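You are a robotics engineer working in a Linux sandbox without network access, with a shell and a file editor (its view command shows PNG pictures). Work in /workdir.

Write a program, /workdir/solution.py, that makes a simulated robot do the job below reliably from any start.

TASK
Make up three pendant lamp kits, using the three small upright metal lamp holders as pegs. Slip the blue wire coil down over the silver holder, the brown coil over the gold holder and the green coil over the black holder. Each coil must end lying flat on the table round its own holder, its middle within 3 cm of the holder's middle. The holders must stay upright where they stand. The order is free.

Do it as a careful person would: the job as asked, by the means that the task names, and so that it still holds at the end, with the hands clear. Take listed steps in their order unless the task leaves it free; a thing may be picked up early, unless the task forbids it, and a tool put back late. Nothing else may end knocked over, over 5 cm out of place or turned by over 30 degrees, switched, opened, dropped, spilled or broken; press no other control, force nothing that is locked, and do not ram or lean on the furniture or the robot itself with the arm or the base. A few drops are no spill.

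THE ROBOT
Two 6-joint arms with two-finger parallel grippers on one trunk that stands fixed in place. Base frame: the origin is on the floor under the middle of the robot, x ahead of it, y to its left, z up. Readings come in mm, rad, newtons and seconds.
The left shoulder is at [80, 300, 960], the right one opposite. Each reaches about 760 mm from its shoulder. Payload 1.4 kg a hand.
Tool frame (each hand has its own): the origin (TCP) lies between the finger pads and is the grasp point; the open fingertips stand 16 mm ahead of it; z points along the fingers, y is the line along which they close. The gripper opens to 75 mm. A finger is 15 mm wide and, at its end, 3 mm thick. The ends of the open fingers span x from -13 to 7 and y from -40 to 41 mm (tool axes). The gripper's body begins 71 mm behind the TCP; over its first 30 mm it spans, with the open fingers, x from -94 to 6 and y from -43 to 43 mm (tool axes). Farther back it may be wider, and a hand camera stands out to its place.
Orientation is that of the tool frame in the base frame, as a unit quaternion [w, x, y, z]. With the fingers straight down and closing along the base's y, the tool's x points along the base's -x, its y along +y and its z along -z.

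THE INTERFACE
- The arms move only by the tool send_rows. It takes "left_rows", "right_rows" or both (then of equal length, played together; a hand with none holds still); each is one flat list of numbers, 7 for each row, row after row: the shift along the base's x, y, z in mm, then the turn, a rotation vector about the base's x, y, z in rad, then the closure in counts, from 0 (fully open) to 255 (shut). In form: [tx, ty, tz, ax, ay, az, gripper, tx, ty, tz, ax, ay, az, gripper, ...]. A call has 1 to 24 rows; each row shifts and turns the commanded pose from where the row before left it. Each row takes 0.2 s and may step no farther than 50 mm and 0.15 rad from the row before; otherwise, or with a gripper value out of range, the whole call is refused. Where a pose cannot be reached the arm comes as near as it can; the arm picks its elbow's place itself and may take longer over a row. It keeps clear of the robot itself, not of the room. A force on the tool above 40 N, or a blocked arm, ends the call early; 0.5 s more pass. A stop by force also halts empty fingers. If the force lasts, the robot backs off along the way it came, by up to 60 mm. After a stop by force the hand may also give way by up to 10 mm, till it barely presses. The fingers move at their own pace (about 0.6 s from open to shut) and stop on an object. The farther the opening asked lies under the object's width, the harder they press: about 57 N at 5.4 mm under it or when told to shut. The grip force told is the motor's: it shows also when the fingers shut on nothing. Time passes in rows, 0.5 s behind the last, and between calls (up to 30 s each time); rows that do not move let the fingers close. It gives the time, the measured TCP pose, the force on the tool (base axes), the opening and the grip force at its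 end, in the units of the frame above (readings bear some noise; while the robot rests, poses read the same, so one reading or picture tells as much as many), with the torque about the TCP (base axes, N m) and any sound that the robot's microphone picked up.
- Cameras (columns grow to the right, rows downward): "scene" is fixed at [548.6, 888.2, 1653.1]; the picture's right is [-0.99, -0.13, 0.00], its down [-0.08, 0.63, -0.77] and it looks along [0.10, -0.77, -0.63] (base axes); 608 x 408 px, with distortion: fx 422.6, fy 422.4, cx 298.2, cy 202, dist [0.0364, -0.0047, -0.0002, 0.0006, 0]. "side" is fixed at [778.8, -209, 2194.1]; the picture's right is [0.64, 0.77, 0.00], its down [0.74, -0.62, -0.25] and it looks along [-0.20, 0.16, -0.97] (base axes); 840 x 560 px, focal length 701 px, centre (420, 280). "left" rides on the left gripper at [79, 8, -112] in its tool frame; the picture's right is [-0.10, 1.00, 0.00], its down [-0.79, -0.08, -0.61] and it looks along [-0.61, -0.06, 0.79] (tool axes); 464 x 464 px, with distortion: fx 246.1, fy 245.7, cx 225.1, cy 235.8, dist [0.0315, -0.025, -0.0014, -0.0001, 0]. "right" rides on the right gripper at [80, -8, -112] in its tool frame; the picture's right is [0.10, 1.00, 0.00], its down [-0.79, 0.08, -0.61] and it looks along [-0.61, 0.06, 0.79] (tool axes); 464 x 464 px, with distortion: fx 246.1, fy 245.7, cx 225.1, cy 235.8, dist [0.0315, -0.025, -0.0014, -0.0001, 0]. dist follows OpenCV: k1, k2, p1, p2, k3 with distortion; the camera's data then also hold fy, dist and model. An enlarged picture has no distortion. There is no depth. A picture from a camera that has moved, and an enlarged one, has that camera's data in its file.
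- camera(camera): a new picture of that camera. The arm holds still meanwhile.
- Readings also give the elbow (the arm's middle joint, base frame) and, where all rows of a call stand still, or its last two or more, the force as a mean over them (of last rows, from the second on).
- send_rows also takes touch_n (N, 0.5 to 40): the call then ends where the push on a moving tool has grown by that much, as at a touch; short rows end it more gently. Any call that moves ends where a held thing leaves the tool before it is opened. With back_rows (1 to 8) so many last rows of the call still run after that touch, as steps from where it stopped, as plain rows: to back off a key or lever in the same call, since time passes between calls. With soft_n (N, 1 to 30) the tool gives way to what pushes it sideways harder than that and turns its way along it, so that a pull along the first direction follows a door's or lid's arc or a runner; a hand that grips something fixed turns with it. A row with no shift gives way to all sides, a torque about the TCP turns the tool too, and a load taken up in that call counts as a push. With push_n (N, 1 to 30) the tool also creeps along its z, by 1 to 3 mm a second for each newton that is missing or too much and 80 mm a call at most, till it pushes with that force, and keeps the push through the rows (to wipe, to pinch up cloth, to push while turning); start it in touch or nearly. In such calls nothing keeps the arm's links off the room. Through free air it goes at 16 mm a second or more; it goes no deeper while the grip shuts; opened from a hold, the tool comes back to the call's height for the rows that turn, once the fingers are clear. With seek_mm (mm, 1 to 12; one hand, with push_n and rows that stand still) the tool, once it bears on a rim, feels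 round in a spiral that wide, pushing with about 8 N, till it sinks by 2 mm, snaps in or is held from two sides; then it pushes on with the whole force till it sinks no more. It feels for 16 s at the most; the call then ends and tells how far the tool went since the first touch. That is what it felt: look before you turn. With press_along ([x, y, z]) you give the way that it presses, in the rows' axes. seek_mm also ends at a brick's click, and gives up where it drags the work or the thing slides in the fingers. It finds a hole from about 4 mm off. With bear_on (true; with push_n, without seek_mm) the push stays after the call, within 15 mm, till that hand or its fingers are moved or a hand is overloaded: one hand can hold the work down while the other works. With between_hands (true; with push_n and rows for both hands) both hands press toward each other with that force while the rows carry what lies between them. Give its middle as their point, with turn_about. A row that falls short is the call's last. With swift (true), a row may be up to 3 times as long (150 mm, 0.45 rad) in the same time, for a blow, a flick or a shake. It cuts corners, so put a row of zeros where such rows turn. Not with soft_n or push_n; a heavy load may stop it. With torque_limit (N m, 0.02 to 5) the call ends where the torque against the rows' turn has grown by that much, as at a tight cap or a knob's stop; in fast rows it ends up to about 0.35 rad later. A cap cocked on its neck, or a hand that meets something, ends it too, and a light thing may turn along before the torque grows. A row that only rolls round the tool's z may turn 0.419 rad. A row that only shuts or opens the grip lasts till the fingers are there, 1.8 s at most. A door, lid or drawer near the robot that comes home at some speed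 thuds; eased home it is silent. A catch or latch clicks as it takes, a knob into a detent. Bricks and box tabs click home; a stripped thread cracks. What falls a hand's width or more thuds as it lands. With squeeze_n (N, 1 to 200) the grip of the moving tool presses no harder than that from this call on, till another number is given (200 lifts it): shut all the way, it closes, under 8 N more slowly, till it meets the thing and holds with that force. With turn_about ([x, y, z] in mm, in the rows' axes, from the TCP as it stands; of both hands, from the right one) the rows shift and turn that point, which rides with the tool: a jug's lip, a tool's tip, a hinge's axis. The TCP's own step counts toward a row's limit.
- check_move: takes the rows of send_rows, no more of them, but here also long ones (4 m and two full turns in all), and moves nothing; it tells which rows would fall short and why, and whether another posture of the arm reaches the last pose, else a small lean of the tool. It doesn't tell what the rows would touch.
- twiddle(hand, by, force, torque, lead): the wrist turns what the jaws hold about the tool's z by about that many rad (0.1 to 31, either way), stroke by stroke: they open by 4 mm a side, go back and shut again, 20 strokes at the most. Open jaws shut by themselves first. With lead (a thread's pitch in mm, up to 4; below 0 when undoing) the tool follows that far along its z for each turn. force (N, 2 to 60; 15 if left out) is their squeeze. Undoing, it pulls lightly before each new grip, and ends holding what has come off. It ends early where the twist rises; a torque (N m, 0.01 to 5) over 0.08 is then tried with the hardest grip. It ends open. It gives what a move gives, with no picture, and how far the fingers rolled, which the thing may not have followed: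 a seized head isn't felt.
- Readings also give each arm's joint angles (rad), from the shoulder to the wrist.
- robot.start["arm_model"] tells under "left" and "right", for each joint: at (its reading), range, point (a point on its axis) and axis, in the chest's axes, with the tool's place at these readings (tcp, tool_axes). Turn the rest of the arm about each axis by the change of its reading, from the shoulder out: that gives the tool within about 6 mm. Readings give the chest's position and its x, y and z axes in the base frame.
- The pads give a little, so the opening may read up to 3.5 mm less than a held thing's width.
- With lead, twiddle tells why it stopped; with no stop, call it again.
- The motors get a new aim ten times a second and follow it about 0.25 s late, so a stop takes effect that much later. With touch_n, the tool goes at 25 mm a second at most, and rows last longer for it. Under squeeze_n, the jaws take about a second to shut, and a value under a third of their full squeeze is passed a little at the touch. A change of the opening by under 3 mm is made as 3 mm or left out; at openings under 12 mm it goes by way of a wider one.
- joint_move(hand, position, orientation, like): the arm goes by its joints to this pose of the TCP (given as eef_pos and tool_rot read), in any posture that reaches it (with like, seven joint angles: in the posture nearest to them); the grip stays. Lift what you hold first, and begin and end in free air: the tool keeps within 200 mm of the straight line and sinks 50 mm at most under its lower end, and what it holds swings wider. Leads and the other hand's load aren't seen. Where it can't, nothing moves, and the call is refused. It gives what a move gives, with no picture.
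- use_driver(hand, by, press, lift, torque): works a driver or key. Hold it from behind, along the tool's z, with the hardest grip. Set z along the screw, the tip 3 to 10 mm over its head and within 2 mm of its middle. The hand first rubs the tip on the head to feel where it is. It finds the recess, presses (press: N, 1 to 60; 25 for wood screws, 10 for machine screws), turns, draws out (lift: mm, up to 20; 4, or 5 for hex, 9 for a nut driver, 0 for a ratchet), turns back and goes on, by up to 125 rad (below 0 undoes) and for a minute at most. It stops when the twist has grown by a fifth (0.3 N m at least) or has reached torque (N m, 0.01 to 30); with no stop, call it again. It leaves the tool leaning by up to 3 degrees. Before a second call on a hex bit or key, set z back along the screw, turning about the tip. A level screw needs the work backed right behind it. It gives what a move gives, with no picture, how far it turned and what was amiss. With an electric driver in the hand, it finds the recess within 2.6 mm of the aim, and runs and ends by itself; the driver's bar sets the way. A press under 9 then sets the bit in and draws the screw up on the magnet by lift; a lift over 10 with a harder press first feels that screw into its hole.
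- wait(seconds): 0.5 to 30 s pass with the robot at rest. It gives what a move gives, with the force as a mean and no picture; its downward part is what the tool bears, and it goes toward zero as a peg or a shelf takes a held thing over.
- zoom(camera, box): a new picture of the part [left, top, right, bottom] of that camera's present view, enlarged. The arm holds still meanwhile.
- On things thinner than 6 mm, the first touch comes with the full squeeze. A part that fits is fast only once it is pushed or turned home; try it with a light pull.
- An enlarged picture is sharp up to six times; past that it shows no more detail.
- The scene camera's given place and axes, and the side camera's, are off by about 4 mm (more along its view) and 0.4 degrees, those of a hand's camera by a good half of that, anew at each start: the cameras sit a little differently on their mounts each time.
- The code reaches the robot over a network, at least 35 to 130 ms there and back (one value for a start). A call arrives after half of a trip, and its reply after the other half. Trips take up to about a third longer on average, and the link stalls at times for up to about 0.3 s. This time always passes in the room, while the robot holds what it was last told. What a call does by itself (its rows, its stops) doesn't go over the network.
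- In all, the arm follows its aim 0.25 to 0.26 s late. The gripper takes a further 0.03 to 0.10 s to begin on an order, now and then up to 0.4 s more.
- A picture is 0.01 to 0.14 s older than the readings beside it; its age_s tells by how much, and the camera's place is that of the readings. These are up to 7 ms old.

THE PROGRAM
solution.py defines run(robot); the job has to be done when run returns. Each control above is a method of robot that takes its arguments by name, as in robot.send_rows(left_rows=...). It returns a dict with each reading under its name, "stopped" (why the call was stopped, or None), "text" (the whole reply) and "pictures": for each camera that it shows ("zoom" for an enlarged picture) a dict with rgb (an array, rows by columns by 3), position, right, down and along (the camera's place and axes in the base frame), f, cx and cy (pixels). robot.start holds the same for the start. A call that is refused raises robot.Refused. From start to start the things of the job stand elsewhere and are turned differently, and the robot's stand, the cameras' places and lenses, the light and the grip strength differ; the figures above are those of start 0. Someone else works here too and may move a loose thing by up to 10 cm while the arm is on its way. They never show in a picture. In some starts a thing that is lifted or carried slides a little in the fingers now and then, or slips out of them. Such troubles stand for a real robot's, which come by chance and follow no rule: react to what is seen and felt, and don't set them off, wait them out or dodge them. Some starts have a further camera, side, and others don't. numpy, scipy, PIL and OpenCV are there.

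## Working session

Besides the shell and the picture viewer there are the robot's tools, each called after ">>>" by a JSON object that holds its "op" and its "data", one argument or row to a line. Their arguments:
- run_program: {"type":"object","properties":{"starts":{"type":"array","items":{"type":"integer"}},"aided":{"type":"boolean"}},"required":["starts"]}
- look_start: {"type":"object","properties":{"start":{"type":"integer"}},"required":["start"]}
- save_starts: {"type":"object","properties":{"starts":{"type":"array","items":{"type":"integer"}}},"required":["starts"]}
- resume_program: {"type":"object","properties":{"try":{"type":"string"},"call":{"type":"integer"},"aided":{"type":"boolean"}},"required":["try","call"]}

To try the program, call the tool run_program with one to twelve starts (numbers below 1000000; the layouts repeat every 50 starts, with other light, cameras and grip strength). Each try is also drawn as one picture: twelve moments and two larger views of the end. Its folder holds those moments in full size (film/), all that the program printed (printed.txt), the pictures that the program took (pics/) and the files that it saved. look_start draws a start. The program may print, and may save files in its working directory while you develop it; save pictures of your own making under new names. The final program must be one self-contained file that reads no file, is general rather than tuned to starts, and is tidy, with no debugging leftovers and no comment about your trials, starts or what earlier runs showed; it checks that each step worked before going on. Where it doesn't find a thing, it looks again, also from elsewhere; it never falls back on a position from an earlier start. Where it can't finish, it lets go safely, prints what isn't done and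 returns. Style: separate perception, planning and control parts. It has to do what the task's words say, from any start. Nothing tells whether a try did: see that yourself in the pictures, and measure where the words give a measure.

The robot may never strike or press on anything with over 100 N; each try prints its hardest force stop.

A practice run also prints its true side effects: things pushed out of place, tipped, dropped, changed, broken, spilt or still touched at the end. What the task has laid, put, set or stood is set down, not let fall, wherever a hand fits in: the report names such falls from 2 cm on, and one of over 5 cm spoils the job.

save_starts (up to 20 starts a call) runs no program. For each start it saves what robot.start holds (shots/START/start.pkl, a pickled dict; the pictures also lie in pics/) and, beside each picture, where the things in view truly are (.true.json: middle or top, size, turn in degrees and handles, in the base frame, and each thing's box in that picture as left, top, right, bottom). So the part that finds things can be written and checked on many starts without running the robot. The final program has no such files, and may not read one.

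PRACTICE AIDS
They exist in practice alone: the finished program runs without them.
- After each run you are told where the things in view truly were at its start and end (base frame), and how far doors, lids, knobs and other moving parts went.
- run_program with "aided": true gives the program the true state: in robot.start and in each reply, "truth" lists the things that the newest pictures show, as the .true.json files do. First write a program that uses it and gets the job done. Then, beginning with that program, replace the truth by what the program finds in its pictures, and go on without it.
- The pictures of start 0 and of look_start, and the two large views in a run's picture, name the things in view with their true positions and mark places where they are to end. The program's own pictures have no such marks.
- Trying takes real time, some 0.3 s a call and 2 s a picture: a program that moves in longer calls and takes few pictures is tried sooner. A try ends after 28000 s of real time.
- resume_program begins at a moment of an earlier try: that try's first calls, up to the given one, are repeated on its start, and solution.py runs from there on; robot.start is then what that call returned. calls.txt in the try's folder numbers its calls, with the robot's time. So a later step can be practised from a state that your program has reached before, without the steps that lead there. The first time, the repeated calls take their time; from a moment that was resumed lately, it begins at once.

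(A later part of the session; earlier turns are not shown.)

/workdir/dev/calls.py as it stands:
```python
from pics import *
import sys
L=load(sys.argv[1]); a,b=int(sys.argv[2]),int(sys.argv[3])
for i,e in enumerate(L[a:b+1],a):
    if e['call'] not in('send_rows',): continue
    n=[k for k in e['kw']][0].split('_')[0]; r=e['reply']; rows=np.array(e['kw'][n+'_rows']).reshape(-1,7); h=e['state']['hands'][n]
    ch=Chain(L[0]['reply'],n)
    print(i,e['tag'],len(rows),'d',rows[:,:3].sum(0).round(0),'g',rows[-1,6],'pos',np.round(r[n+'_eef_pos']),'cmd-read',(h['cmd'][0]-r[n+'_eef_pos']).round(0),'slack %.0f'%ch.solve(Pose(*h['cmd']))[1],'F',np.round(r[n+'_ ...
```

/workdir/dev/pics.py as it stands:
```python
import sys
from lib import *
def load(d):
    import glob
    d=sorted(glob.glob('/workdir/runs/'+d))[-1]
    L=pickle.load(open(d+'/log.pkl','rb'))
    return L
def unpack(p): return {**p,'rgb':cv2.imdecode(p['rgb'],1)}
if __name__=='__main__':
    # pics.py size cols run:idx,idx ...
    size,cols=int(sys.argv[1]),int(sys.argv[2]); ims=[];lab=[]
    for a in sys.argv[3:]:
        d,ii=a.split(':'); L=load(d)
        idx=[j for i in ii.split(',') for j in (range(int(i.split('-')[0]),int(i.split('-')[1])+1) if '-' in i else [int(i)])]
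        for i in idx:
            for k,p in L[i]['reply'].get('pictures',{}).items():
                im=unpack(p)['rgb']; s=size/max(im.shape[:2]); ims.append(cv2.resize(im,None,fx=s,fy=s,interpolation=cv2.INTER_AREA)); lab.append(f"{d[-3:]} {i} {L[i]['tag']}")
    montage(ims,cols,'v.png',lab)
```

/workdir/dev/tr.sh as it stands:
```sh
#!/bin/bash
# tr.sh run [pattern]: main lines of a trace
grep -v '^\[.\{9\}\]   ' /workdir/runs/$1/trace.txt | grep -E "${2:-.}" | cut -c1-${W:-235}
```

```bash
cd /workdir/dev; ./tr.sh 008_start2 | head -64
```

```text
[ 10   7.7] survey scene 6 {'blue': array([460.9, 219.9]), 'brown': array([485.6, -36. ]), 'green': array([ 474.4, -259.9])} {'green': array([ 624. , -381.3]), 'brown': array([734.7,  17.9]), 'blue': array([719.6, 319.2])}
[ 16   7.7] measure scene blue ['coil', 'holder'] ring [461.1 219.6 894.5] tilt 0 h 0 err [-2.9 -2.4 -0.5] dt 0 holder [719.3 319. ] tie 86 hat 467 off 277 
[ 16   7.7] measure scene brown ['coil', 'holder'] ring [485.5 -35.4 894.5] tilt 0 h 0 err [-2.5 -3.4 -0.5] dt 0 holder [734.7  18.1] tie 14 hat 411 off 255 
[ 16   7.7] measure scene green ['coil', 'holder'] ring [ 474.7 -258.7  894.5] tilt 0 h 0 err [-2.3 -2.7 -0.5] dt 0 holder [ 623.8 -382.5] RELERR [-0.1  0.8] tie 74 hat 262 off 194 
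[ 16   7.7] PICK blue left cost 0.5 heading 18 side 1 lean 8 cant 0 goal None
[ 21  27.8] sight ring [461.1 219.7 894.5] tilt 0 h 0 err [-2.9 -2.3 -0.5] dt 0 holder [719.3 319. ] RELERR [-0.3 -0.2] tie 86 shift [-5.3  4.3  1.8] skew [-1.   1.2  0. ]
[ 27  37.6] TOOK blue left cost 0.5 heading 18 side 1 lean 8 cant 0 goal None gap 22.4
[ 31  39.4] track ring [450.7 223.8 934.2] tilt 17 h 19 err [-9.3  4.8 38.2] dt 17 holder [719.3 319. ] RELERR [-6.7  6.8] shift [-5.2  4.1  2.4] skew [-1.4  1.3 -0. ] grip [21.6 -4.1 18.8] -0.21 gap 25.5 sl 116
[ 36  47.2] track ring [648.8 306.7 976.1] tilt 44 h 34 err [-26.2  10.7  32.1] dt 11 holder [719.3 319. ] RELERR [-23.6  12.7] shift [-5.2  4.1  2.4] skew [-1.4  1.3 -0. ] grip [21.6 -4.1 18.8] -0.21 gap 21.6 sl 76
[ 36  47.2] hook heading 10 tilt 44 depth 72 aside 0
[ 41  51.8] track ring [694.5 314.6 973.2] tilt 44 h 30 err [-27.5  10.6  32.2] dt 11 holder [719.7 318.8] RELERR [-25.1  12.8] shift [-5.2  4.1  2.4] skew [-1.4  1.3 -0. ] grip [21.6 -4.1 18.8] -0.21 gap 21.6 sl 38
[ 46  57.0] track* ring [707.5 313.3 966.9] tilt 49 h 21 err [-30.5  10.3  28.9] dt 13 holder [727.7 314.6] RELERR [-27.2  12.7] shift [-5.2  4.1  2.4] skew [-1.4  1.3 -0. ] grip [21.6 -4.1 18.8] -0.21 gap 21.6 sl 50
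[ 53  64.3] track ring [719.8 299.9 953.3] tilt 57 h 2 err [-9.2 -3.1 18.3] dt 26 holder [728.2 314.9] RELERR [-6.3 -1.1] shift [ 27.7 -16.  -24.5] skew [ 3.3 -2.3  2.3] grip [ 24.7 -22.9  17.4] -0.22 gap 21.6 sl 31
[ 58  70.6] track ring [702.9 311.  968.5] tilt 44 h 26 err [-1.1 19.   7.5] dt 7 holder [724.7 307.4] RELERR [ 1.2 21.5] shift [ 27.7 -16.  -24.5] skew [ 3.3 -2.3  2.3] grip [ 24.7 -22.9  17.4] -0.22 gap 21.6 sl 14
[ 65  75.9] track ring [698.3 301.6 970.5] tilt 44 h 28 err [-0.7 15.6  9.5] dt 6 holder [724.7 307.4] RELERR [-2.4 10.2] shift [ 27.7 -16.  -24.5] skew [ 3.3 -2.3  2.3] grip [ 24.7 -22.9  17.4] -0.22 gap 21.6 sl 20
[ 70  81.3] track* ring [707.  310.6 957.8] tilt 44 h 15 err [ 7.  25.6 18.8] dt 6 holder [719.7 299.4] RELERR [ 9.3 27.2] shift [ 27.7 -16.  -24.5] skew [ 3.3 -2.3  2.3] grip [  8.7 -30.2  14.3] -0.21 gap 21.6 sl 34
[ 76  87.3] track ring [694.4 296.3 970. ] tilt 44 h 27 err [ 7.4 23.3 22. ] dt 7 holder [708.7 286.4] RELERR [ 9.8 25.9] shift [ 27.7 -16.  -24.5] skew [ 3.3 -2.3  2.3] grip [  8.7 -30.2  14.3] -0.21 gap 21.6 sl 41
[ 76  87.3] HOOKED False room 7
[ 79  87.3] track ring [693.1 301.5 972.6] tilt 45 h 30 err [ 6.1 28.5 24.6] dt 8 holder [708.7 286.9] RELERR [ 8.4 30.6] shift [ 27.7 -16.  -24.5] skew [ 3.3 -2.3  2.3] grip [  7.2 -35.6  12.8] -0.22 gap 21.6 sl 41
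[ 83  93.3] track ring [645.5 260.5 975.3] tilt 44 h 33 err [-3.5 23.5 28.3] dt 11 holder [708.7 286.9] RELERR [-32.1 -11.4] shift [ 27.7 -16.  -24.5] skew [ 3.3 -2.3  2.3] grip [  8.  -35.9  14.4] -0.26 gap 21.6 sl 82
[ 83  93.3] hook heading 31 tilt 40 depth 72 aside 0
[ 88  98.0] track ring [684.7 271.6 970.5] tilt 46 h 26 err [-10.3  20.6  31.5] dt 15 holder [678.7 249.4] RELERR [-8.  23.1] shift [ 27.7 -16.  -24.5] skew [ 3.3 -2.3  2.3] grip [ 10.1 -34.4  16.3] -0.34 gap 21.6 sl 33
[ 88  98.0] HOOKED False room -23
[ 91  98.0] track ring [685.3 270.7 969.8] tilt 46 h 26 err [-9.7 19.7 30.8] dt 15 holder [678.3 249.9] RELERR [-7.1 21.8] shift [ 27.7 -16.  -24.5] skew [ 3.3 -2.3  2.3] grip [ 10.5 -33.2  16.6] -0.34 gap 21.6 sl 33
[ 97 106.7] track ring [624.4 206.  968.5] tilt 40 h 29 err [-6.6 10.  31.5] dt 13 holder [678.3 249.9] RELERR [-31.  -24.9] shift [ 27.7 -16.  -24.5] skew [ 3.3 -2.3  2.3] grip [ 14.2 -27.5  18.3] -0.35 gap 21.6 sl 70
[ 97 106.7] hook heading 35 tilt 40 depth 72 aside 0
[104 112.7] track ring [661.5 237.6 968.5] tilt 40 h 29 err [-6.5 13.6 29.5] dt 12 holder [651.3 213.4] RELERR [-3.8 15.2] shift [ 27.7 -16.  -24.5] skew [ 3.3 -2.3  2.3] grip [ 14.2 -27.5  18.3] -0.35 gap 21.6 sl 40
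[104 112.7] HOOKED False room -22
[107 112.7] track ring [661.5 237.6 968.5] tilt 40 h 29 err [-5.5 13.6 30.5] dt 12 holder [651.3 213.5] RELERR [-2.8 15. ] shift [ 27.7 -16.  -24.5] skew [ 3.3 -2.3  2.3] grip [ 14.2 -27.5  18.3] -0.35 gap 21.6 sl 40
[112 120.8] track ring [588.2 197.6 967.8] tilt 40 h 29 err [ 6.2 23.6 28.8] dt 12 holder [651.3 213.5] RELERR [-35.2  -4.9] shift [ 27.7 -16.  -24.5] skew [ 3.3 -2.3  2.3] grip [ 14.2 -27.5  18.3] -0.35 gap 21.6 sl 92
[112 120.8] hook heading 16 tilt 40 depth 72 aside 0
[118 126.1] track ring [632.  210.8 970.9] tilt 41 h 31 err [ 6.  27.8 29.9] dt 13 holder [607.3 183. ] RELERR [ 8.6 29.8] shift [ 27.7 -16.  -24.5] skew [ 3.3 -2.3  2.3] grip [ 12.2 -31.3  17.8] -0.35 gap 21.6 sl 54
[118 126.1] HOOKED False room -31
[118 126.1] deliver SETBACK it couldn't be lined up with its holder
[121 126.1] track ring [628.  211.2 974.6] tilt 46 h 30 err [ 2.  28.2 33.6] dt 18 holder [607.3 183. ] RELERR [ 4.7 30.2] shift [ 27.7 -16.  -24.5] skew [ 3.3 -2.3  2.3] grip [ 12.9 -33.   19.2] -0.42 gap 21.6 sl 54
[136 153.8] measure scene blue ['coil'] ring [437.2 133.3 894.5] tilt 0 h 0 err [-2.8 -2.7 -0.5] dt 0 holder [607.3 183. ] RELERR [-0.2 -0.7] tie 82 hat 491 off 177 
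[136 153.8] measure scene brown ['coil', 'holder'] ring [485.6 -35.9 894.5] tilt 0 h 0 err [-2.4 -3.9 -0.5] dt 0 holder [734.7  18.1] RELERR [-0.2 -2. ] tie 14 hat 411 off 255 
[136 153.8] measure scene green ['coil', 'holder'] ring [ 474.8 -258.6  894.5] tilt 0 h 0 err [-2.2 -2.6 -0.5] dt 0 holder [ 623.8 -382.2] RELERR [0.  0.6] tie 74 hat 262 off 194 
[142 153.8] survey scene 1 {'blue': array([437.2, 133.3]), 'brown': array([485.6, -35.9]), 'green': array([ 474.8, -258.6])} {'green': array([ 623.8, -382.2]), 'brown': array([734.7,  18.1]), 'blue': array([462.1, 137. ])}
[144 153.8] measure scene blue ['coil', 'holder'] ring [437.1 133.  894.5] tilt 0 h 0 err [-2.9 -3.  -0.5] dt 0 holder [461.9 137.4] RELERR [ 0.3 -0.4] tie 82 hat 491 off 25 SEATED
[144 153.8] PICK green right cost 2.4 heading 52 side 1 lean 8 cant 0 goal None
[149 176.4] sight ring [ 475.  -259.4  894.5] tilt 0 h 0 err [-2.  -3.4 -0.5] dt 0 holder [ 623.8 -382.2] RELERR [ 0.2 -0.2] tie 72 shift [-1.  -2.2 -2. ] skew [-1.3  3.4  0. ]
[158 189.7] TOOK green right cost 2.4 heading 52 side 1 lean 8 cant 0 goal None gap 23.0
[162 191.6] track ring [ 474.6 -260.8  915.5] tilt 0 h 20 err [-2.4 -2.8 -0.5] dt -1 holder [ 624.  -382.2] RELERR [-0.4  0.4] shift [-5.1  0.2  0.4] skew [-3.   4.4 -0. ] grip [16.7  3.6 20.6] -0.0 gap 22.7 sl 108
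[167 199.0] track ring [ 571.9 -407.2  960.3] tilt 34 h 26 err [-2.1 -2.2  0.3] dt 0 holder [ 623.7 -381.2] RELERR [0.3 0. ] shift [-0.2  3.7 -7.6] skew [-0.9  4.   0.8] grip [17.   1.5 18.9] -0.01 gap 22.1 sl 64
[167 199.0] hook heading 40 tilt 32 depth 74 aside -12
[172 202.7] track ring [ 606.  -385.6  962.5] tilt 31 h 31 err [-1.  -1.6  1.5] dt -1 holder [ 624.3 -381.5] RELERR [0.6 0.9] shift [ 0.9  1.7 -7.1] skew [-1.3  4.   0.7] grip [17.4  1.4 17.9] -0.01 gap 22.1 sl 59
[177 207.3] track* ring [ 605.8 -384.6  933.8] tilt 32 h 2 err [-2.2 -2.6  0.8] dt -0 holder [ 624.3 -382. ] RELERR [-0.6  0.4] shift [-1.3  1.8 -5.7] skew [-1.1  4.1  0.8] grip [16.5  1.4 19. ] -0.01 gap 22.1 sl 75
[177 207.3] HOOKED True room 12
[187 220.8] measure scene blue ['coil', 'holder'] ring [437.2 132.9 894.5] tilt 0 h 0 err [-2.8 -3.1 -0.5] dt 0 holder [461.9 137.9] RELERR [ 0.3 -1. ] tie 82 hat 491 off 25 SEATED
[187 220.8] measure scene brown ['coil', 'holder'] ring [485.4 -36.2 894.5] tilt 0 h 0 err [-2.6 -4.2 -0.5] dt 0 holder [734.7  17.6] RELERR [-0.3 -1.8] tie 12 hat 410 off 255 
[187 220.8] measure scene green ['coil', 'holder'] ring [ 622.4 -368.2  894.5] tilt 0 h 0 err [-1.6 -3.2 -0.5] dt 0 holder [ 624.1 -381.7] RELERR [ 0.3 -0.5] tie 60 hat 75 off 14 SEATED
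[187 220.8] PICK brown right cost 2.8 heading -10 side -1 lean 24 cant 0 goal None
[192 235.1] sight ring [485.4 -35.8 894.5] tilt 0 h 0 err [-2.6 -3.8 -0.5] dt 0 holder [734.7  17.6] RELERR [-0.4 -1.4] tie 12 shift [-1.3 -5.  -5.9] skew [-4.2  0.5  0. ]
[202 249.1] TOOK brown right cost 2.8 heading -10 side -1 lean 24 cant 0 goal None gap 22.1
[206 250.9] track ring [485.2 -34.4 913.1] tilt 0 h 18 err [-2.8 -3.4 -0.9] dt 0 holder [734.5  17.6] RELERR [-0.2 -1. ] shift [  0.9  -4.  -12. ] skew [-3.   0.1 -0. ] grip [16.7 -1.3 16.8] 0.02 gap 22.1 sl 72
[211 258.2] track ring [663.    5.5 976.9] tilt 48 h 31 err [-2.  -3.5 -0.1] dt 1 holder [734.5  17.6] RELERR [ 0.5 -1. ] shift [ -1.6   1.1 -15.9] skew [-3.2  1.5  0.4] grip [14.9 -3.3 19.8] 0.01 gap 22.1 sl 73
[211 258.2] hook heading 17 tilt 48 depth 72 aside 0
[219 264.5] track ring [704.8   8.5 969.5] tilt 47 h 24 err [-1.2 -3.5 -0.5] dt 0 holder [734.5  17.3] RELERR [ 1.3 -0.7] shift [ -1.1   2.1 -16. ] skew [-3.3  1.6  0.3] grip [15.  -3.  19.5] 0.01 gap 22.1 sl 37
[224 269.2] track* ring [706.5   7.9 945. ] tilt 48 h -0 err [-2.5 -3.1  0. ] dt -0 holder [735.   17.6] RELERR [-0.4 -0.7] shift [ -1.3   0.7 -12.1] skew [-3.5  2.7  0.5] grip [15.5 -3.4 19.9] -0.0 gap 22.1 sl 49
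[224 269.2] HOOKED True room 17
[235 287.4] measure scene blue ['coil', 'holder'] ring [437.1 132.9 894.5] tilt 0 h 0 err [-2.9 -3.1 -0.5] dt 0 holder [462.1 137.9] RELERR [ 0. -1.] tie 82 hat 491 off 25 SEATED
[235 287.4] measure scene brown ['coil', 'holder'] ring [741.5  19.9 894.5] tilt 0 h 0 err [-2.5 -3.1 -0.5] dt 0 holder [735.   17.6] RELERR [-0.5 -0.7] tie 40 hat 186 off 7 SEATED
[235 287.4] measure scene green ['coil', 'holder'] ring [ 622.2 -368.2  894.5] tilt 0 h 0 err [-1.8 -3.2 -0.5] dt 0 holder [ 624.4 -381.7] RELERR [-0.2 -0.5] tie 60 hat 75 off 14 SEATED
```

View /workdir/runs/008_start2/film.png

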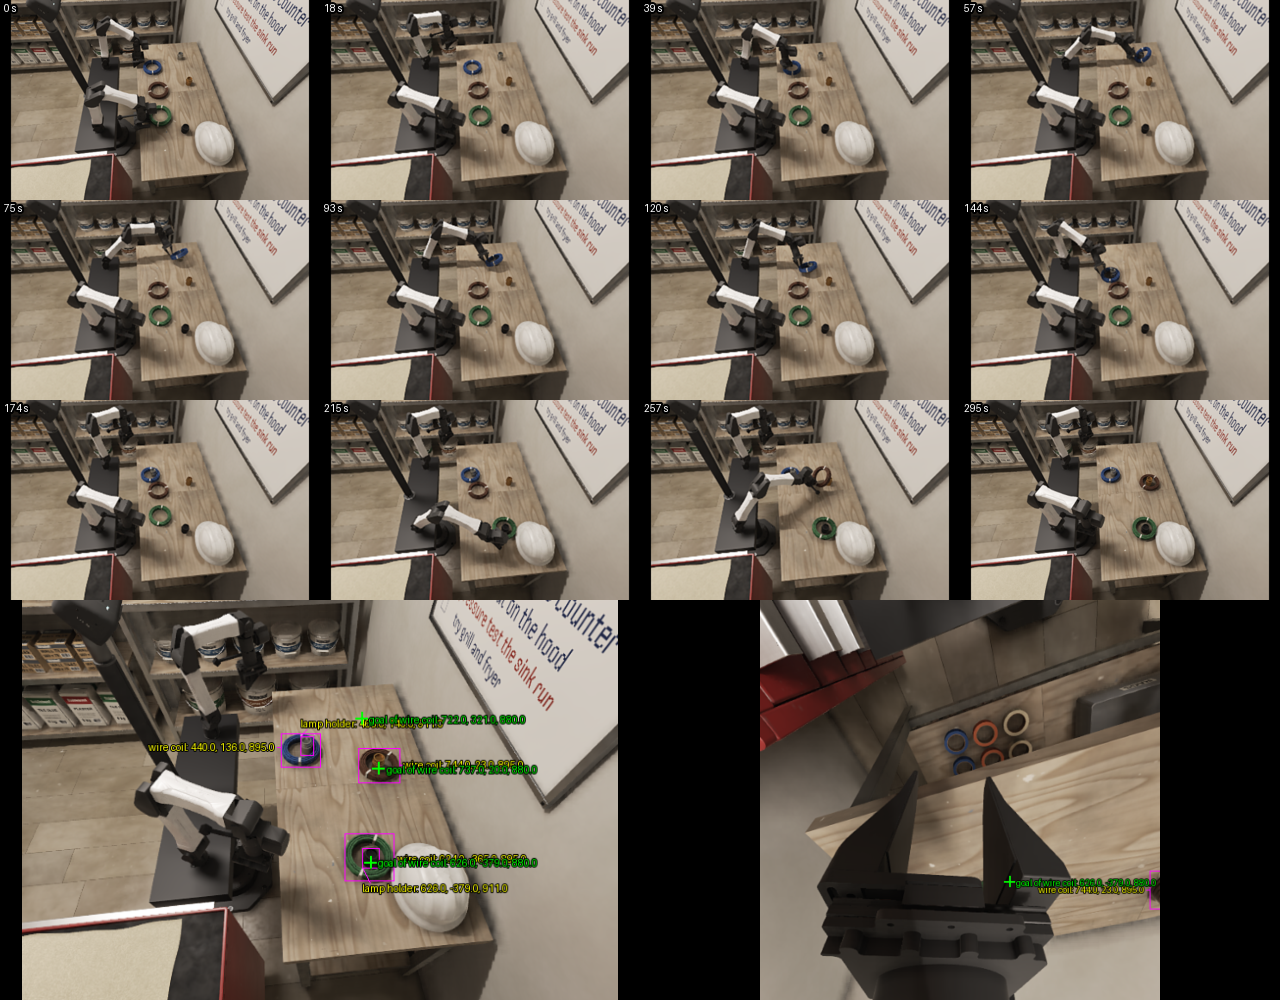

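```bash
cd /workdir/dev; awk -F'[][ ]+' '$2>=21 && $2<=46' ../runs/008_start2/trace.txt | cut -c1-200; python3 calls.py 008_start2 22 34; python3 pics.py 420 3 008_start2:24,25,29,30,31,34,35,36
```

```text
[ 21  27.8]       fit [190, 220] sup 1.00 mis 20 [-1.1  0.8  0.4] 0.0
[ 21  27.8] sight ring [461.1 219.7 894.5] tilt 0 h 0 err [-2.9 -2.3 -0.5] dt 0 holder [719.3 319. ] RELERR [-0.3 -0.2] tie 86 shift [-5.3  4.3  1.8] skew [-1.   1.2  0. ]
[ 22  32.4]     straddle 1 off [-1.2  1.2  0.3] lag [ 0.2 -0.1  0.1  0.3 -0.1  0.2] trim [0. 0. 0. 0. 0. 0.]
[ 23  34.4]     straddle 7 off [2.5 0.1 3.6] lag [ 0.3 -0.1 -0.8  0.5 -0.3  0.3] trim [0. 0. 0. 0. 0. 0.]
[ 24  35.2]     straddle 1 off [-1.2 -0.1 -0.9] lag [-0.  -0.1  0.3 -0.1 -0.  -0.2] trim [-0.2  0.1  0.6 -0.4  0.3 -0.2]
[ 25  35.2]       fit [221] sup 0.83 mis 7 [-0.1  0.3 -0.3] 0.4
[ 26  36.4]     straddle 2 off [ 0.2 -0.8  5.9] lag [ 0.  -0.6 -0.6  0.8 -0.3 -0.1] trim [-0.2  0.1  0.6 -0.4  0.3 -0.2]
[ 27  37.6] TOOK blue left cost 0.5 heading 18 side 1 lean 8 cant 0 goal None gap 22.4
[ 28  39.4]     lift 6 off [ 4.6 -0.1  0. ] lag [ 0.1  0.4 -0.6 -0.4  0.3 -0. ] trim [0. 0. 0. 0. 0. 0.]
[ 29  39.4]       fit [244] sup 0.33 mis 30 [-15.   4.  13.] 16.8
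[ 31  39.4]       fit [238, 241] sup 1.00 mis 42 [  6.7  -7.4 -39.3] 16.5
[ 31  39.4]       holder 608 silver 0.80 [0. 0.]
[ 31  39.4]       holder 840 silver 0.83 [0. 0.]
[ 31  39.4] track ring [450.7 223.8 934.2] tilt 17 h 19 err [-9.3  4.8 38.2] dt 17 holder [719.3 319. ] RELERR [-6.7  6.8] shift [-5.2  4.1  2.4] skew [-1.4  1.3 -0. ] grip [21.6 -4.1 18.8] -0.21 gap 
[ 32  46.5]     approach 23 off [-3.9  0.1  5.8] lag [-0.1 -1.   0.2  0.9  0.4 -0.5] trim [0. 0. 0. 0. 0. 0.]
[ 33  47.2]     approach 1 off [-0.6 -0.4  1.5] lag [-0.1 -0.2 -0.1  0.3  0.2 -0. ] trim [ 0.1  0.8 -0.1 -0.7 -0.3  0.4]
[ 34  47.2]       fit [230] sup 0.79 mis 12 [ 25.9 -11.4 -28.3] 16.1
[ 36  47.2]       fit [247, 205] sup 0.88 mis 70 [ 19.8 -28.3 -19.1] 15.2
[ 36  47.2]       holder 608 None
[ 36  47.2]       holder 840 silver 0.58 [0. 0.]
[ 36  47.2] track ring [648.8 306.7 976.1] tilt 44 h 34 err [-26.2  10.7  32.1] dt 11 holder [719.3 319. ] RELERR [-23.6  12.7] shift [-5.2  4.1  2.4] skew [-1.4  1.3 -0. ] grip [21.6 -4.1 18.8] -0.21
[ 36  47.2] hook heading 10 tilt 44 depth 72 aside 0
[ 37  51.1]     hook_on 4 off [1.6 0.3 4.2] lag [-0.  -0.4  0.2 -0.6  0.2  0. ] trim [ 0.1  0.8 -0.1 -0.7 -0.3  0.4]
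[ 38  51.8]     hook_on 1 off [ 1.  -0.   2.4] lag [-0.1 -0.  -0.3  0.   0.2 -0. ] trim [ 0.1  1.1 -0.3 -0.3 -0.5  0.4]
[ 39  51.8]       fit [218] sup 0.29 mis 24 [-23.    3.9 -14.3] 15.8
[ 41  51.8]       fit [212, 222] sup 1.00 mis 55 [ 24.3 -13.7 -30.8] 15.9
[ 41  51.8]       holder 608 silver 0.73 [0.5 0. ]
[ 41  51.8]       holder 840 silver 0.55 [ 0.  -0.5]
[ 41  51.8] track ring [694.5 314.6 973.2] tilt 44 h 30 err [-27.5  10.6  32.2] dt 11 holder [719.7 318.8] RELERR [-25.1  12.8] shift [-5.2  4.1  2.4] skew [-1.4  1.3 -0. ] grip [21.6 -4.1 18.8] -0.21
[ 42  55.6]     lower 6 off [15.9  0.3 25.2] lag [-0.  -0.3 -2.7 -1.4  0.1  0.5] trim [ 0.1  1.1 -0.3 -0.3 -0.5  0.4]
[ 43  57.0]     lower 4 off [16.4 -0.2 22.9] lag [-0.  -0.2 -2.2 -2.   0.   1. ] trim [ 0.1  1.1 -0.3 -0.3 -0.5  0.4]
[ 44  57.0]       fit [224] sup 0.21 mis 25 [-17.9  10.    2.1] 20.5
[ 46  57.0]       fit [206, 236] sup 0.96 mis 45 [ 27.  -13.4  -9. ] 15.0
[ 46  57.0]       holder 608 silver 0.76 [ 8. -4.]
[ 46  57.0]       holder 840 silver 0.56 [ 8.  -4.5]
[ 46  57.0] track* ring [707.5 313.3 966.9] tilt 49 h 21 err [-30.5  10.3  28.9] dt 13 holder [727.7 314.6] RELERR [-27.2  12.7] shift [-5.2  4.1  2.4] skew [-1.4  1.3 -0. ] grip [21.6 -4.1 18.8] -0.2
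22 straddle 1 d [ 5. -4. -2.] g 58.0 pos [400. 207. 974.] cmd-read [ 1. -1. -0.] slack 93 F [ 3. -0.  2.] gap 58.0 
23 straddle 7 d [  2.  -5. -72.] g 58.0 pos [405. 201. 906.] cmd-read [-3. -0. -4.] slack 129 F [-1.  2.  1.] gap 58.0 
24 straddle 1 d [-2. -0. -3.] g 58.0 pos [402. 200. 901.] cmd-read [-1. -0. -2.] slack 131 F [-4.  2.  1.] gap 58.0 
26 straddle 2 d [ -0.   0. -11.] g 58.0 pos [403. 200. 898.] cmd-read [-2.  1. -9.] slack 136 F [ 2. -0.  5.] gap 58.0 
27 close 2 d [0. 0. 0.] g 255.0 pos [399. 200. 897.] cmd-read [ 1.  1. -8.] slack 136 F [ 2. -1.  6.] gap 22.4 
28 lift 6 d [13. -2. 49.] g 255.0 pos [404. 199. 923.] cmd-read [10. -0. 15.] slack 116 F [ 1.  0. -3.] gap 25.5 
32 approach 23 d [223.  93.  44.] g 255.0 pos [608. 292. 942.] cmd-read [27.  0. 40.] slack 76 F [-6. -1. -5.] gap 21.6 
33 approach 1 d [ 3. -0. -4.] g 255.0 pos [612. 291. 938.] cmd-read [27.  1. 40.] slack 76 F [-7.  0. -5.] gap 21.6 
```

View /workdir/dev/v.png

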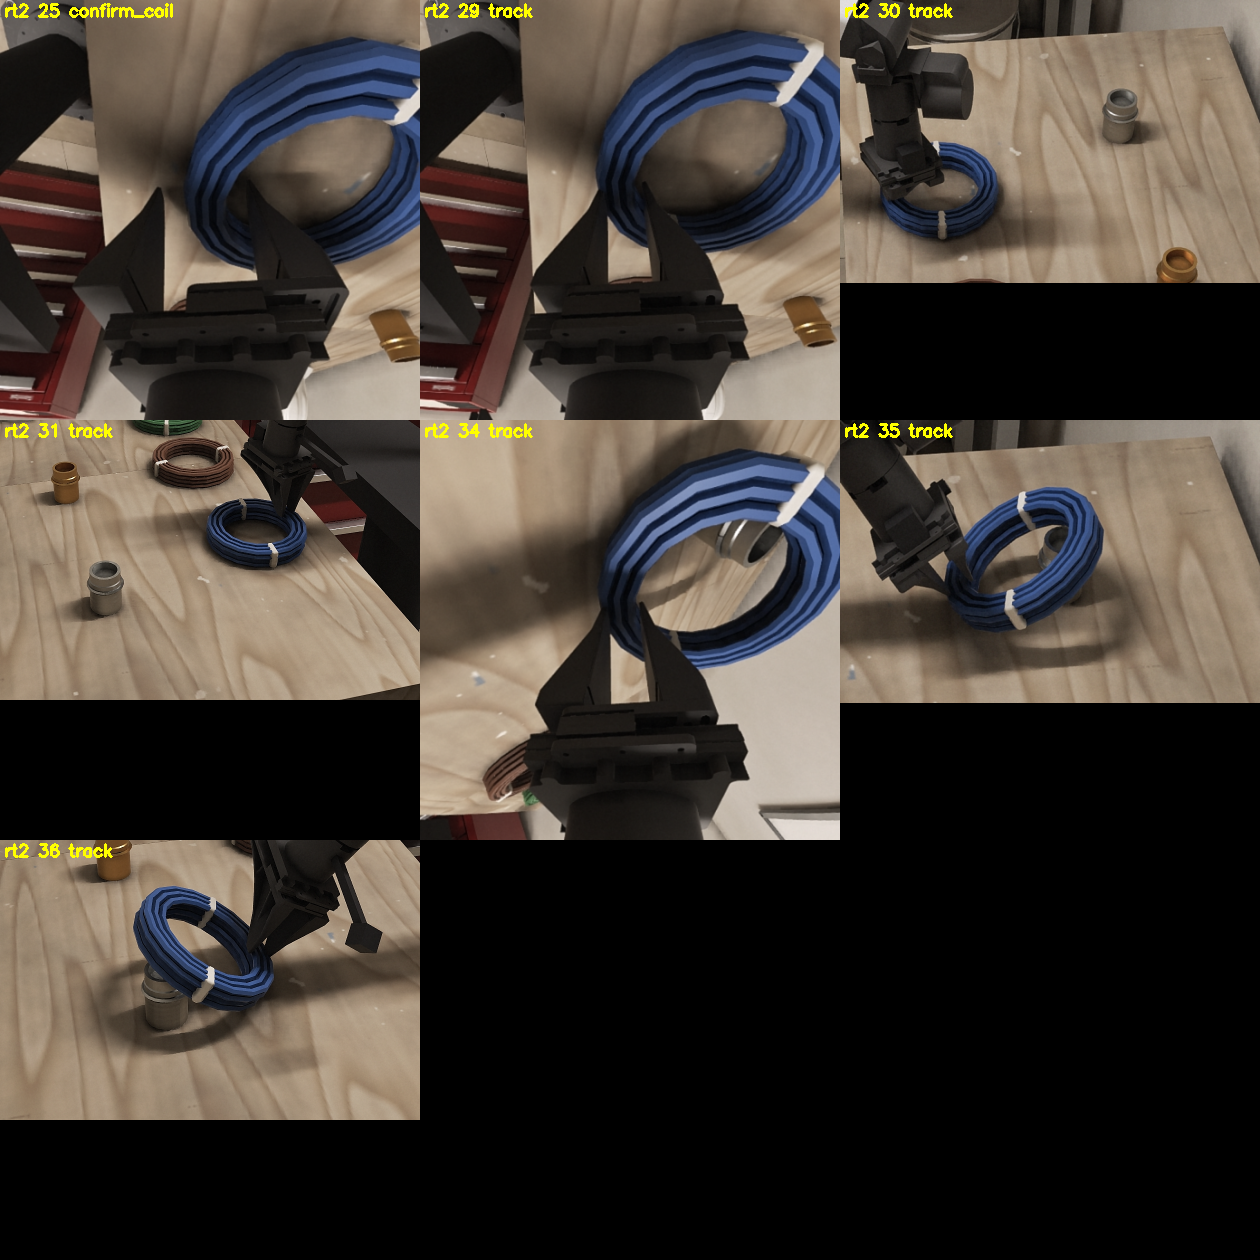

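```bash
cd /workdir/dev; python3 - <<'E'
from pics import *
L=load('008_start2')
for i in (26,27,28,32,33,157,158,159):
    r=L[i]['reply']; print(i,L[i]['tag'],r['time'],[r[n+'_grasp_force'] for n in('left','right')],[r[n+'_finger_gap'] for n in('left','right')],r['left_wrist_force'],r['left_ft_torque'])
print(L[28]['reply']['text'])
E
./tr.sh 008_start18 'track|TOOK|HOOKED|hook|SETB|STOP'; ./tr.sh 008_start18 measure | tail -3
```

```text
26 straddle 36.4 [0.0, 0.0] [58.0, 75.0] [1.7, -0.5, 5.2] [-0.06, 0.21, -0.03]
27 close 37.6 [56.2, 0.0] [22.4, 75.0] [2.3, -0.7, 6.5] [-0.1, 0.16, 0.0]
28 lift 39.4 [0.1, 0.1] [25.5, 75.0] [0.6, 0.4, -3.3] [-0.08, 0.1, 0.05]
32 approach 46.5 [56.1, 0.1] [21.6, 75.0] [-6.4, -1.2, -5.4] [-0.01, 0.34, 0.07]
33 approach 47.2 [56.3, 0.0] [21.6, 75.0] [-7.2, 0.1, -4.9] [-0.02, 0.38, 0.09]
157 straddle 187.9 [0.1, 0.1] [46.8, 58.0] [0.9, 1.6, 1.6] [-0.03, 0.01, 0.03]
158 close 189.7 [0.0, 56.5] [46.8, 23.0] [1.1, 1.3, 1.2] [-0.06, 0.05, -0.01]
159 lift 191.6 [0.0, 55.3] [46.8, 22.7] [1.7, 0.8, 1.2] [-0.05, 0.06, 0.0]
time: 39.4
left_eef_pos: [403.7, 199.4, 922.9]
left_tool_rot: [0.062, 0.581, 0.811, -0.025]
left_wrist_force: [0.6, 0.4, -3.3]
left_ft_torque: [-0.08, 0.1, 0.05]
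left_finger_gap: 25.5
left_grasp_force: 0.1
left_joint angles: [0.342, 0.349, 0.0, 1.625, 1.061, 1.489, -0.897]
left_elbow: [164.1, 263.0, 1207.9]
right_eef_pos: [241.8, -384.9, 1008.1]
right_tool_rot: [-0.001, 0.214, 0.977, -0.001]
right_wrist_force: [0.5, 0.1, -0.2]
right_ft_torque: [-0.01, -0.07, 0.0]
right_finger_gap: 75.0
right_grasp_force: 0.1
right_joint angles: [-0.433, -0.098, 0.0, 1.808, 1.435, 1.574, -0.002]
right_elbow: [55.0, -297.1, 1222.9]
left joints allow a turn about the tool's z of: [1.047, -3.142]
chest position: [0.1, -0.0, 960.0]
chest axes: [[1.0, 0.0, 0.0], [0.0, 1.0, 0.0], [0.0, 0.0, 1.0]]
[ 28  40.1] TOOK green right cost 0.6 heading -10 side -1 lean 0 cant 0 goal None gap 22.2
[ 32  42.1] track ring [ 476.9 -371.4  913.9] tilt 1 h 19 err [ 1.9 -1.4 -1.1] dt -0 holder [ 652.7 -379.8] RELERR [ 1.1 -0.6] shift [ 1.4 -1.5 -2.1] skew [-0.1  0.4  0. ] grip [17.3 -9.  16.5] 0.01 gap 22.2 sl 119
[ 37  48.2] track ring [ 589.2 -373.6  970.2] tilt 35 h 35 err [ 1.2 -0.6 -0.8] dt 0 holder [ 652.7 -379.3] RELERR [ 0.5 -0.3] shift [-2.4 -3.6 -0.2] skew [-0.1  2.2 -0.2] grip [17.2 -9.5 18.4] -0.01 gap 22.2 sl 150
[ 37  48.2] hook heading -8 tilt 32 depth 72 aside 0
[ 41  51.7] track ring [ 637.6 -376.   961.8] tilt 33 h 29 err [ 0.6 -1.  -0.2] dt 0 holder [ 652.2 -379.3] RELERR [ 0.3 -0.7] shift [-1.2 -3.4 -1.2] skew [-0.1  1.4 -0.1] grip [17.3 -9.3 17.2] -0.0 gap 22.2 sl 96
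[ 46  56.5] track* ring [ 637.2 -375.   932.6] tilt 32 h 1 err [ 0.2 -1.  -0.4] dt 0 holder [ 652.7 -379.3] RELERR [-0.6 -0.7] shift [-1.3 -2.7 -1.7] skew [-0.7  0.4 -0.4] grip [16.  -9.1 16.3] 0.01 gap 22.2 sl 110
[ 46  56.5] HOOKED True room 15
[ 69 100.5] TOOK blue left cost 0.6 heading -26 side -1 lean 8 cant 0 goal None gap 22.0
[ 73 102.4] track ring [502.4 263.  913.9] tilt 1 h 18 err [ 1.4 -3.  -1.1] dt 1 holder [689.8 136.4] RELERR [ 0.6 -0.4] shift [ 0.4 -4.9 -4.9] skew [0.7 1.4 0. ] grip [17.3 -4.  13.9] 0.01 gap 22.0 sl 95
[ 78 108.6] track ring [634.1 162.6 968.4] tilt 36 h 33 err [ 1.1 -2.4  0.4] dt -0 holder [689.8 136.4] RELERR [0.3 0.2] shift [ 1.9 -2.2 -7.5] skew [1.3 1.8 0.3] grip [17.1 -3.5 12.6] 0.01 gap 22.0 sl 102
[ 78 108.6] hook heading -15 tilt 32 depth 72 aside 0
[ 82 111.7] track ring [676.5 139.3 959.8] tilt 33 h 27 err [ 0.5 -2.7  0.8] dt 1 holder [689.8 136.4] RELERR [-0.3 -0. ] shift [ 2.4 -1.8 -8. ] skew [1.1 1.5 0.2] grip [17.3 -3.5 11.9] 0.01 gap 22.0 sl 53
[ 87 116.4] track* ring [677.5 139.2 934.4] tilt 33 h 2 err [ 1.5 -2.8  0.4] dt 0 holder [689.8 136.7] RELERR [ 0.7 -0.5] shift [ 2.  -1.6 -6.5] skew [0.7 1.1 0. ] grip [16.5 -3.5 12.3] 0.01 gap 22.0 sl 65
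[ 87 116.4] HOOKED True room 19
[110 161.4] TOOK brown right cost 4.7 heading -28 side -1 lean 24 cant 0 goal None gap 22.0
[114 163.4] track ring [473.9   9.  913.4] tilt 1 h 18 err [ 1.9 -3.  -1.6] dt 1 holder [ 812.8 -101.1] RELERR [ 1.1 -0.8] shift [  5.5  -3.4 -11.9] skew [ 0.6 -0.7  0. ] grip [19.8  1.4 10.8] 0.02 gap 22.0 sl 47
[120 172.2] track ring [ 732.6 -104.8  986.3] tilt 55 h 36 err [ 1.6 -1.8 -0.7] dt 0 holder [ 812.6 -101.2] RELERR [1.1 0.4] shift [ 0.  -0.1 -4.5] skew [0.9 1.3 0.8] grip [17.6  0.1 21.6] -0.01 gap 22.0 sl 61
[120 172.2] hook heading 7 tilt 56 depth 72 aside 0
[125 176.2] track ring [ 776.2 -106.4  978.4] tilt 56 h 28 err [ 1.2 -2.4 -0.6] dt -0 holder [ 812.6 -100.7] RELERR [ 0.6 -0.7] shift [ 0.  -2.4 -4.9] skew [0.5 1.2 0.3] grip [17.5 -0.3 24.5] 0.0 gap 21.9 sl 28
[130 181.2] track* ring [ 775.  -110.1  949.1] tilt 55 h -1 err [ 1.  -2.1  0.1] dt -1 holder [ 812.1 -100.7] RELERR [ 0.9 -0.4] shift [ 2.  -3.9 -1.8] skew [0.8 2.3 0.9] grip [18.8  0.3 24.1] -0.01 gap 21.9 sl 39
[130 181.2] HOOKED True room 17
[141 199.8] measure scene blue ['coil', 'holder'] ring [702.6 134.1 894.5] tilt 0 h 0 err [ 1.6 -2.9 -0.5] dt 0 holder [690.  136.6] RELERR [ 0.6 -0.5] tie 98 hat 366 off 13 SEATED
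[141 199.8] measure scene brown ['coil', 'holder'] ring [ 815.9 -103.   894.5] tilt 0 h 0 err [ 0.9 -3.  -0.5] dt 0 holder [ 812.3 -100.2] RELERR [ 0.5 -1.8] tie 30 hat 277 off 5 SEATED
[141 199.8] measure scene green ['coil', 'holder'] ring [ 659.1 -379.2  894.5] tilt 0 h 0 err [ 1.1 -1.2 -0.5] dt 0 holder [ 652.9 -380. ] RELERR [ 0.2 -0.2] tie 150 hat 107 off 6 SEATED
```

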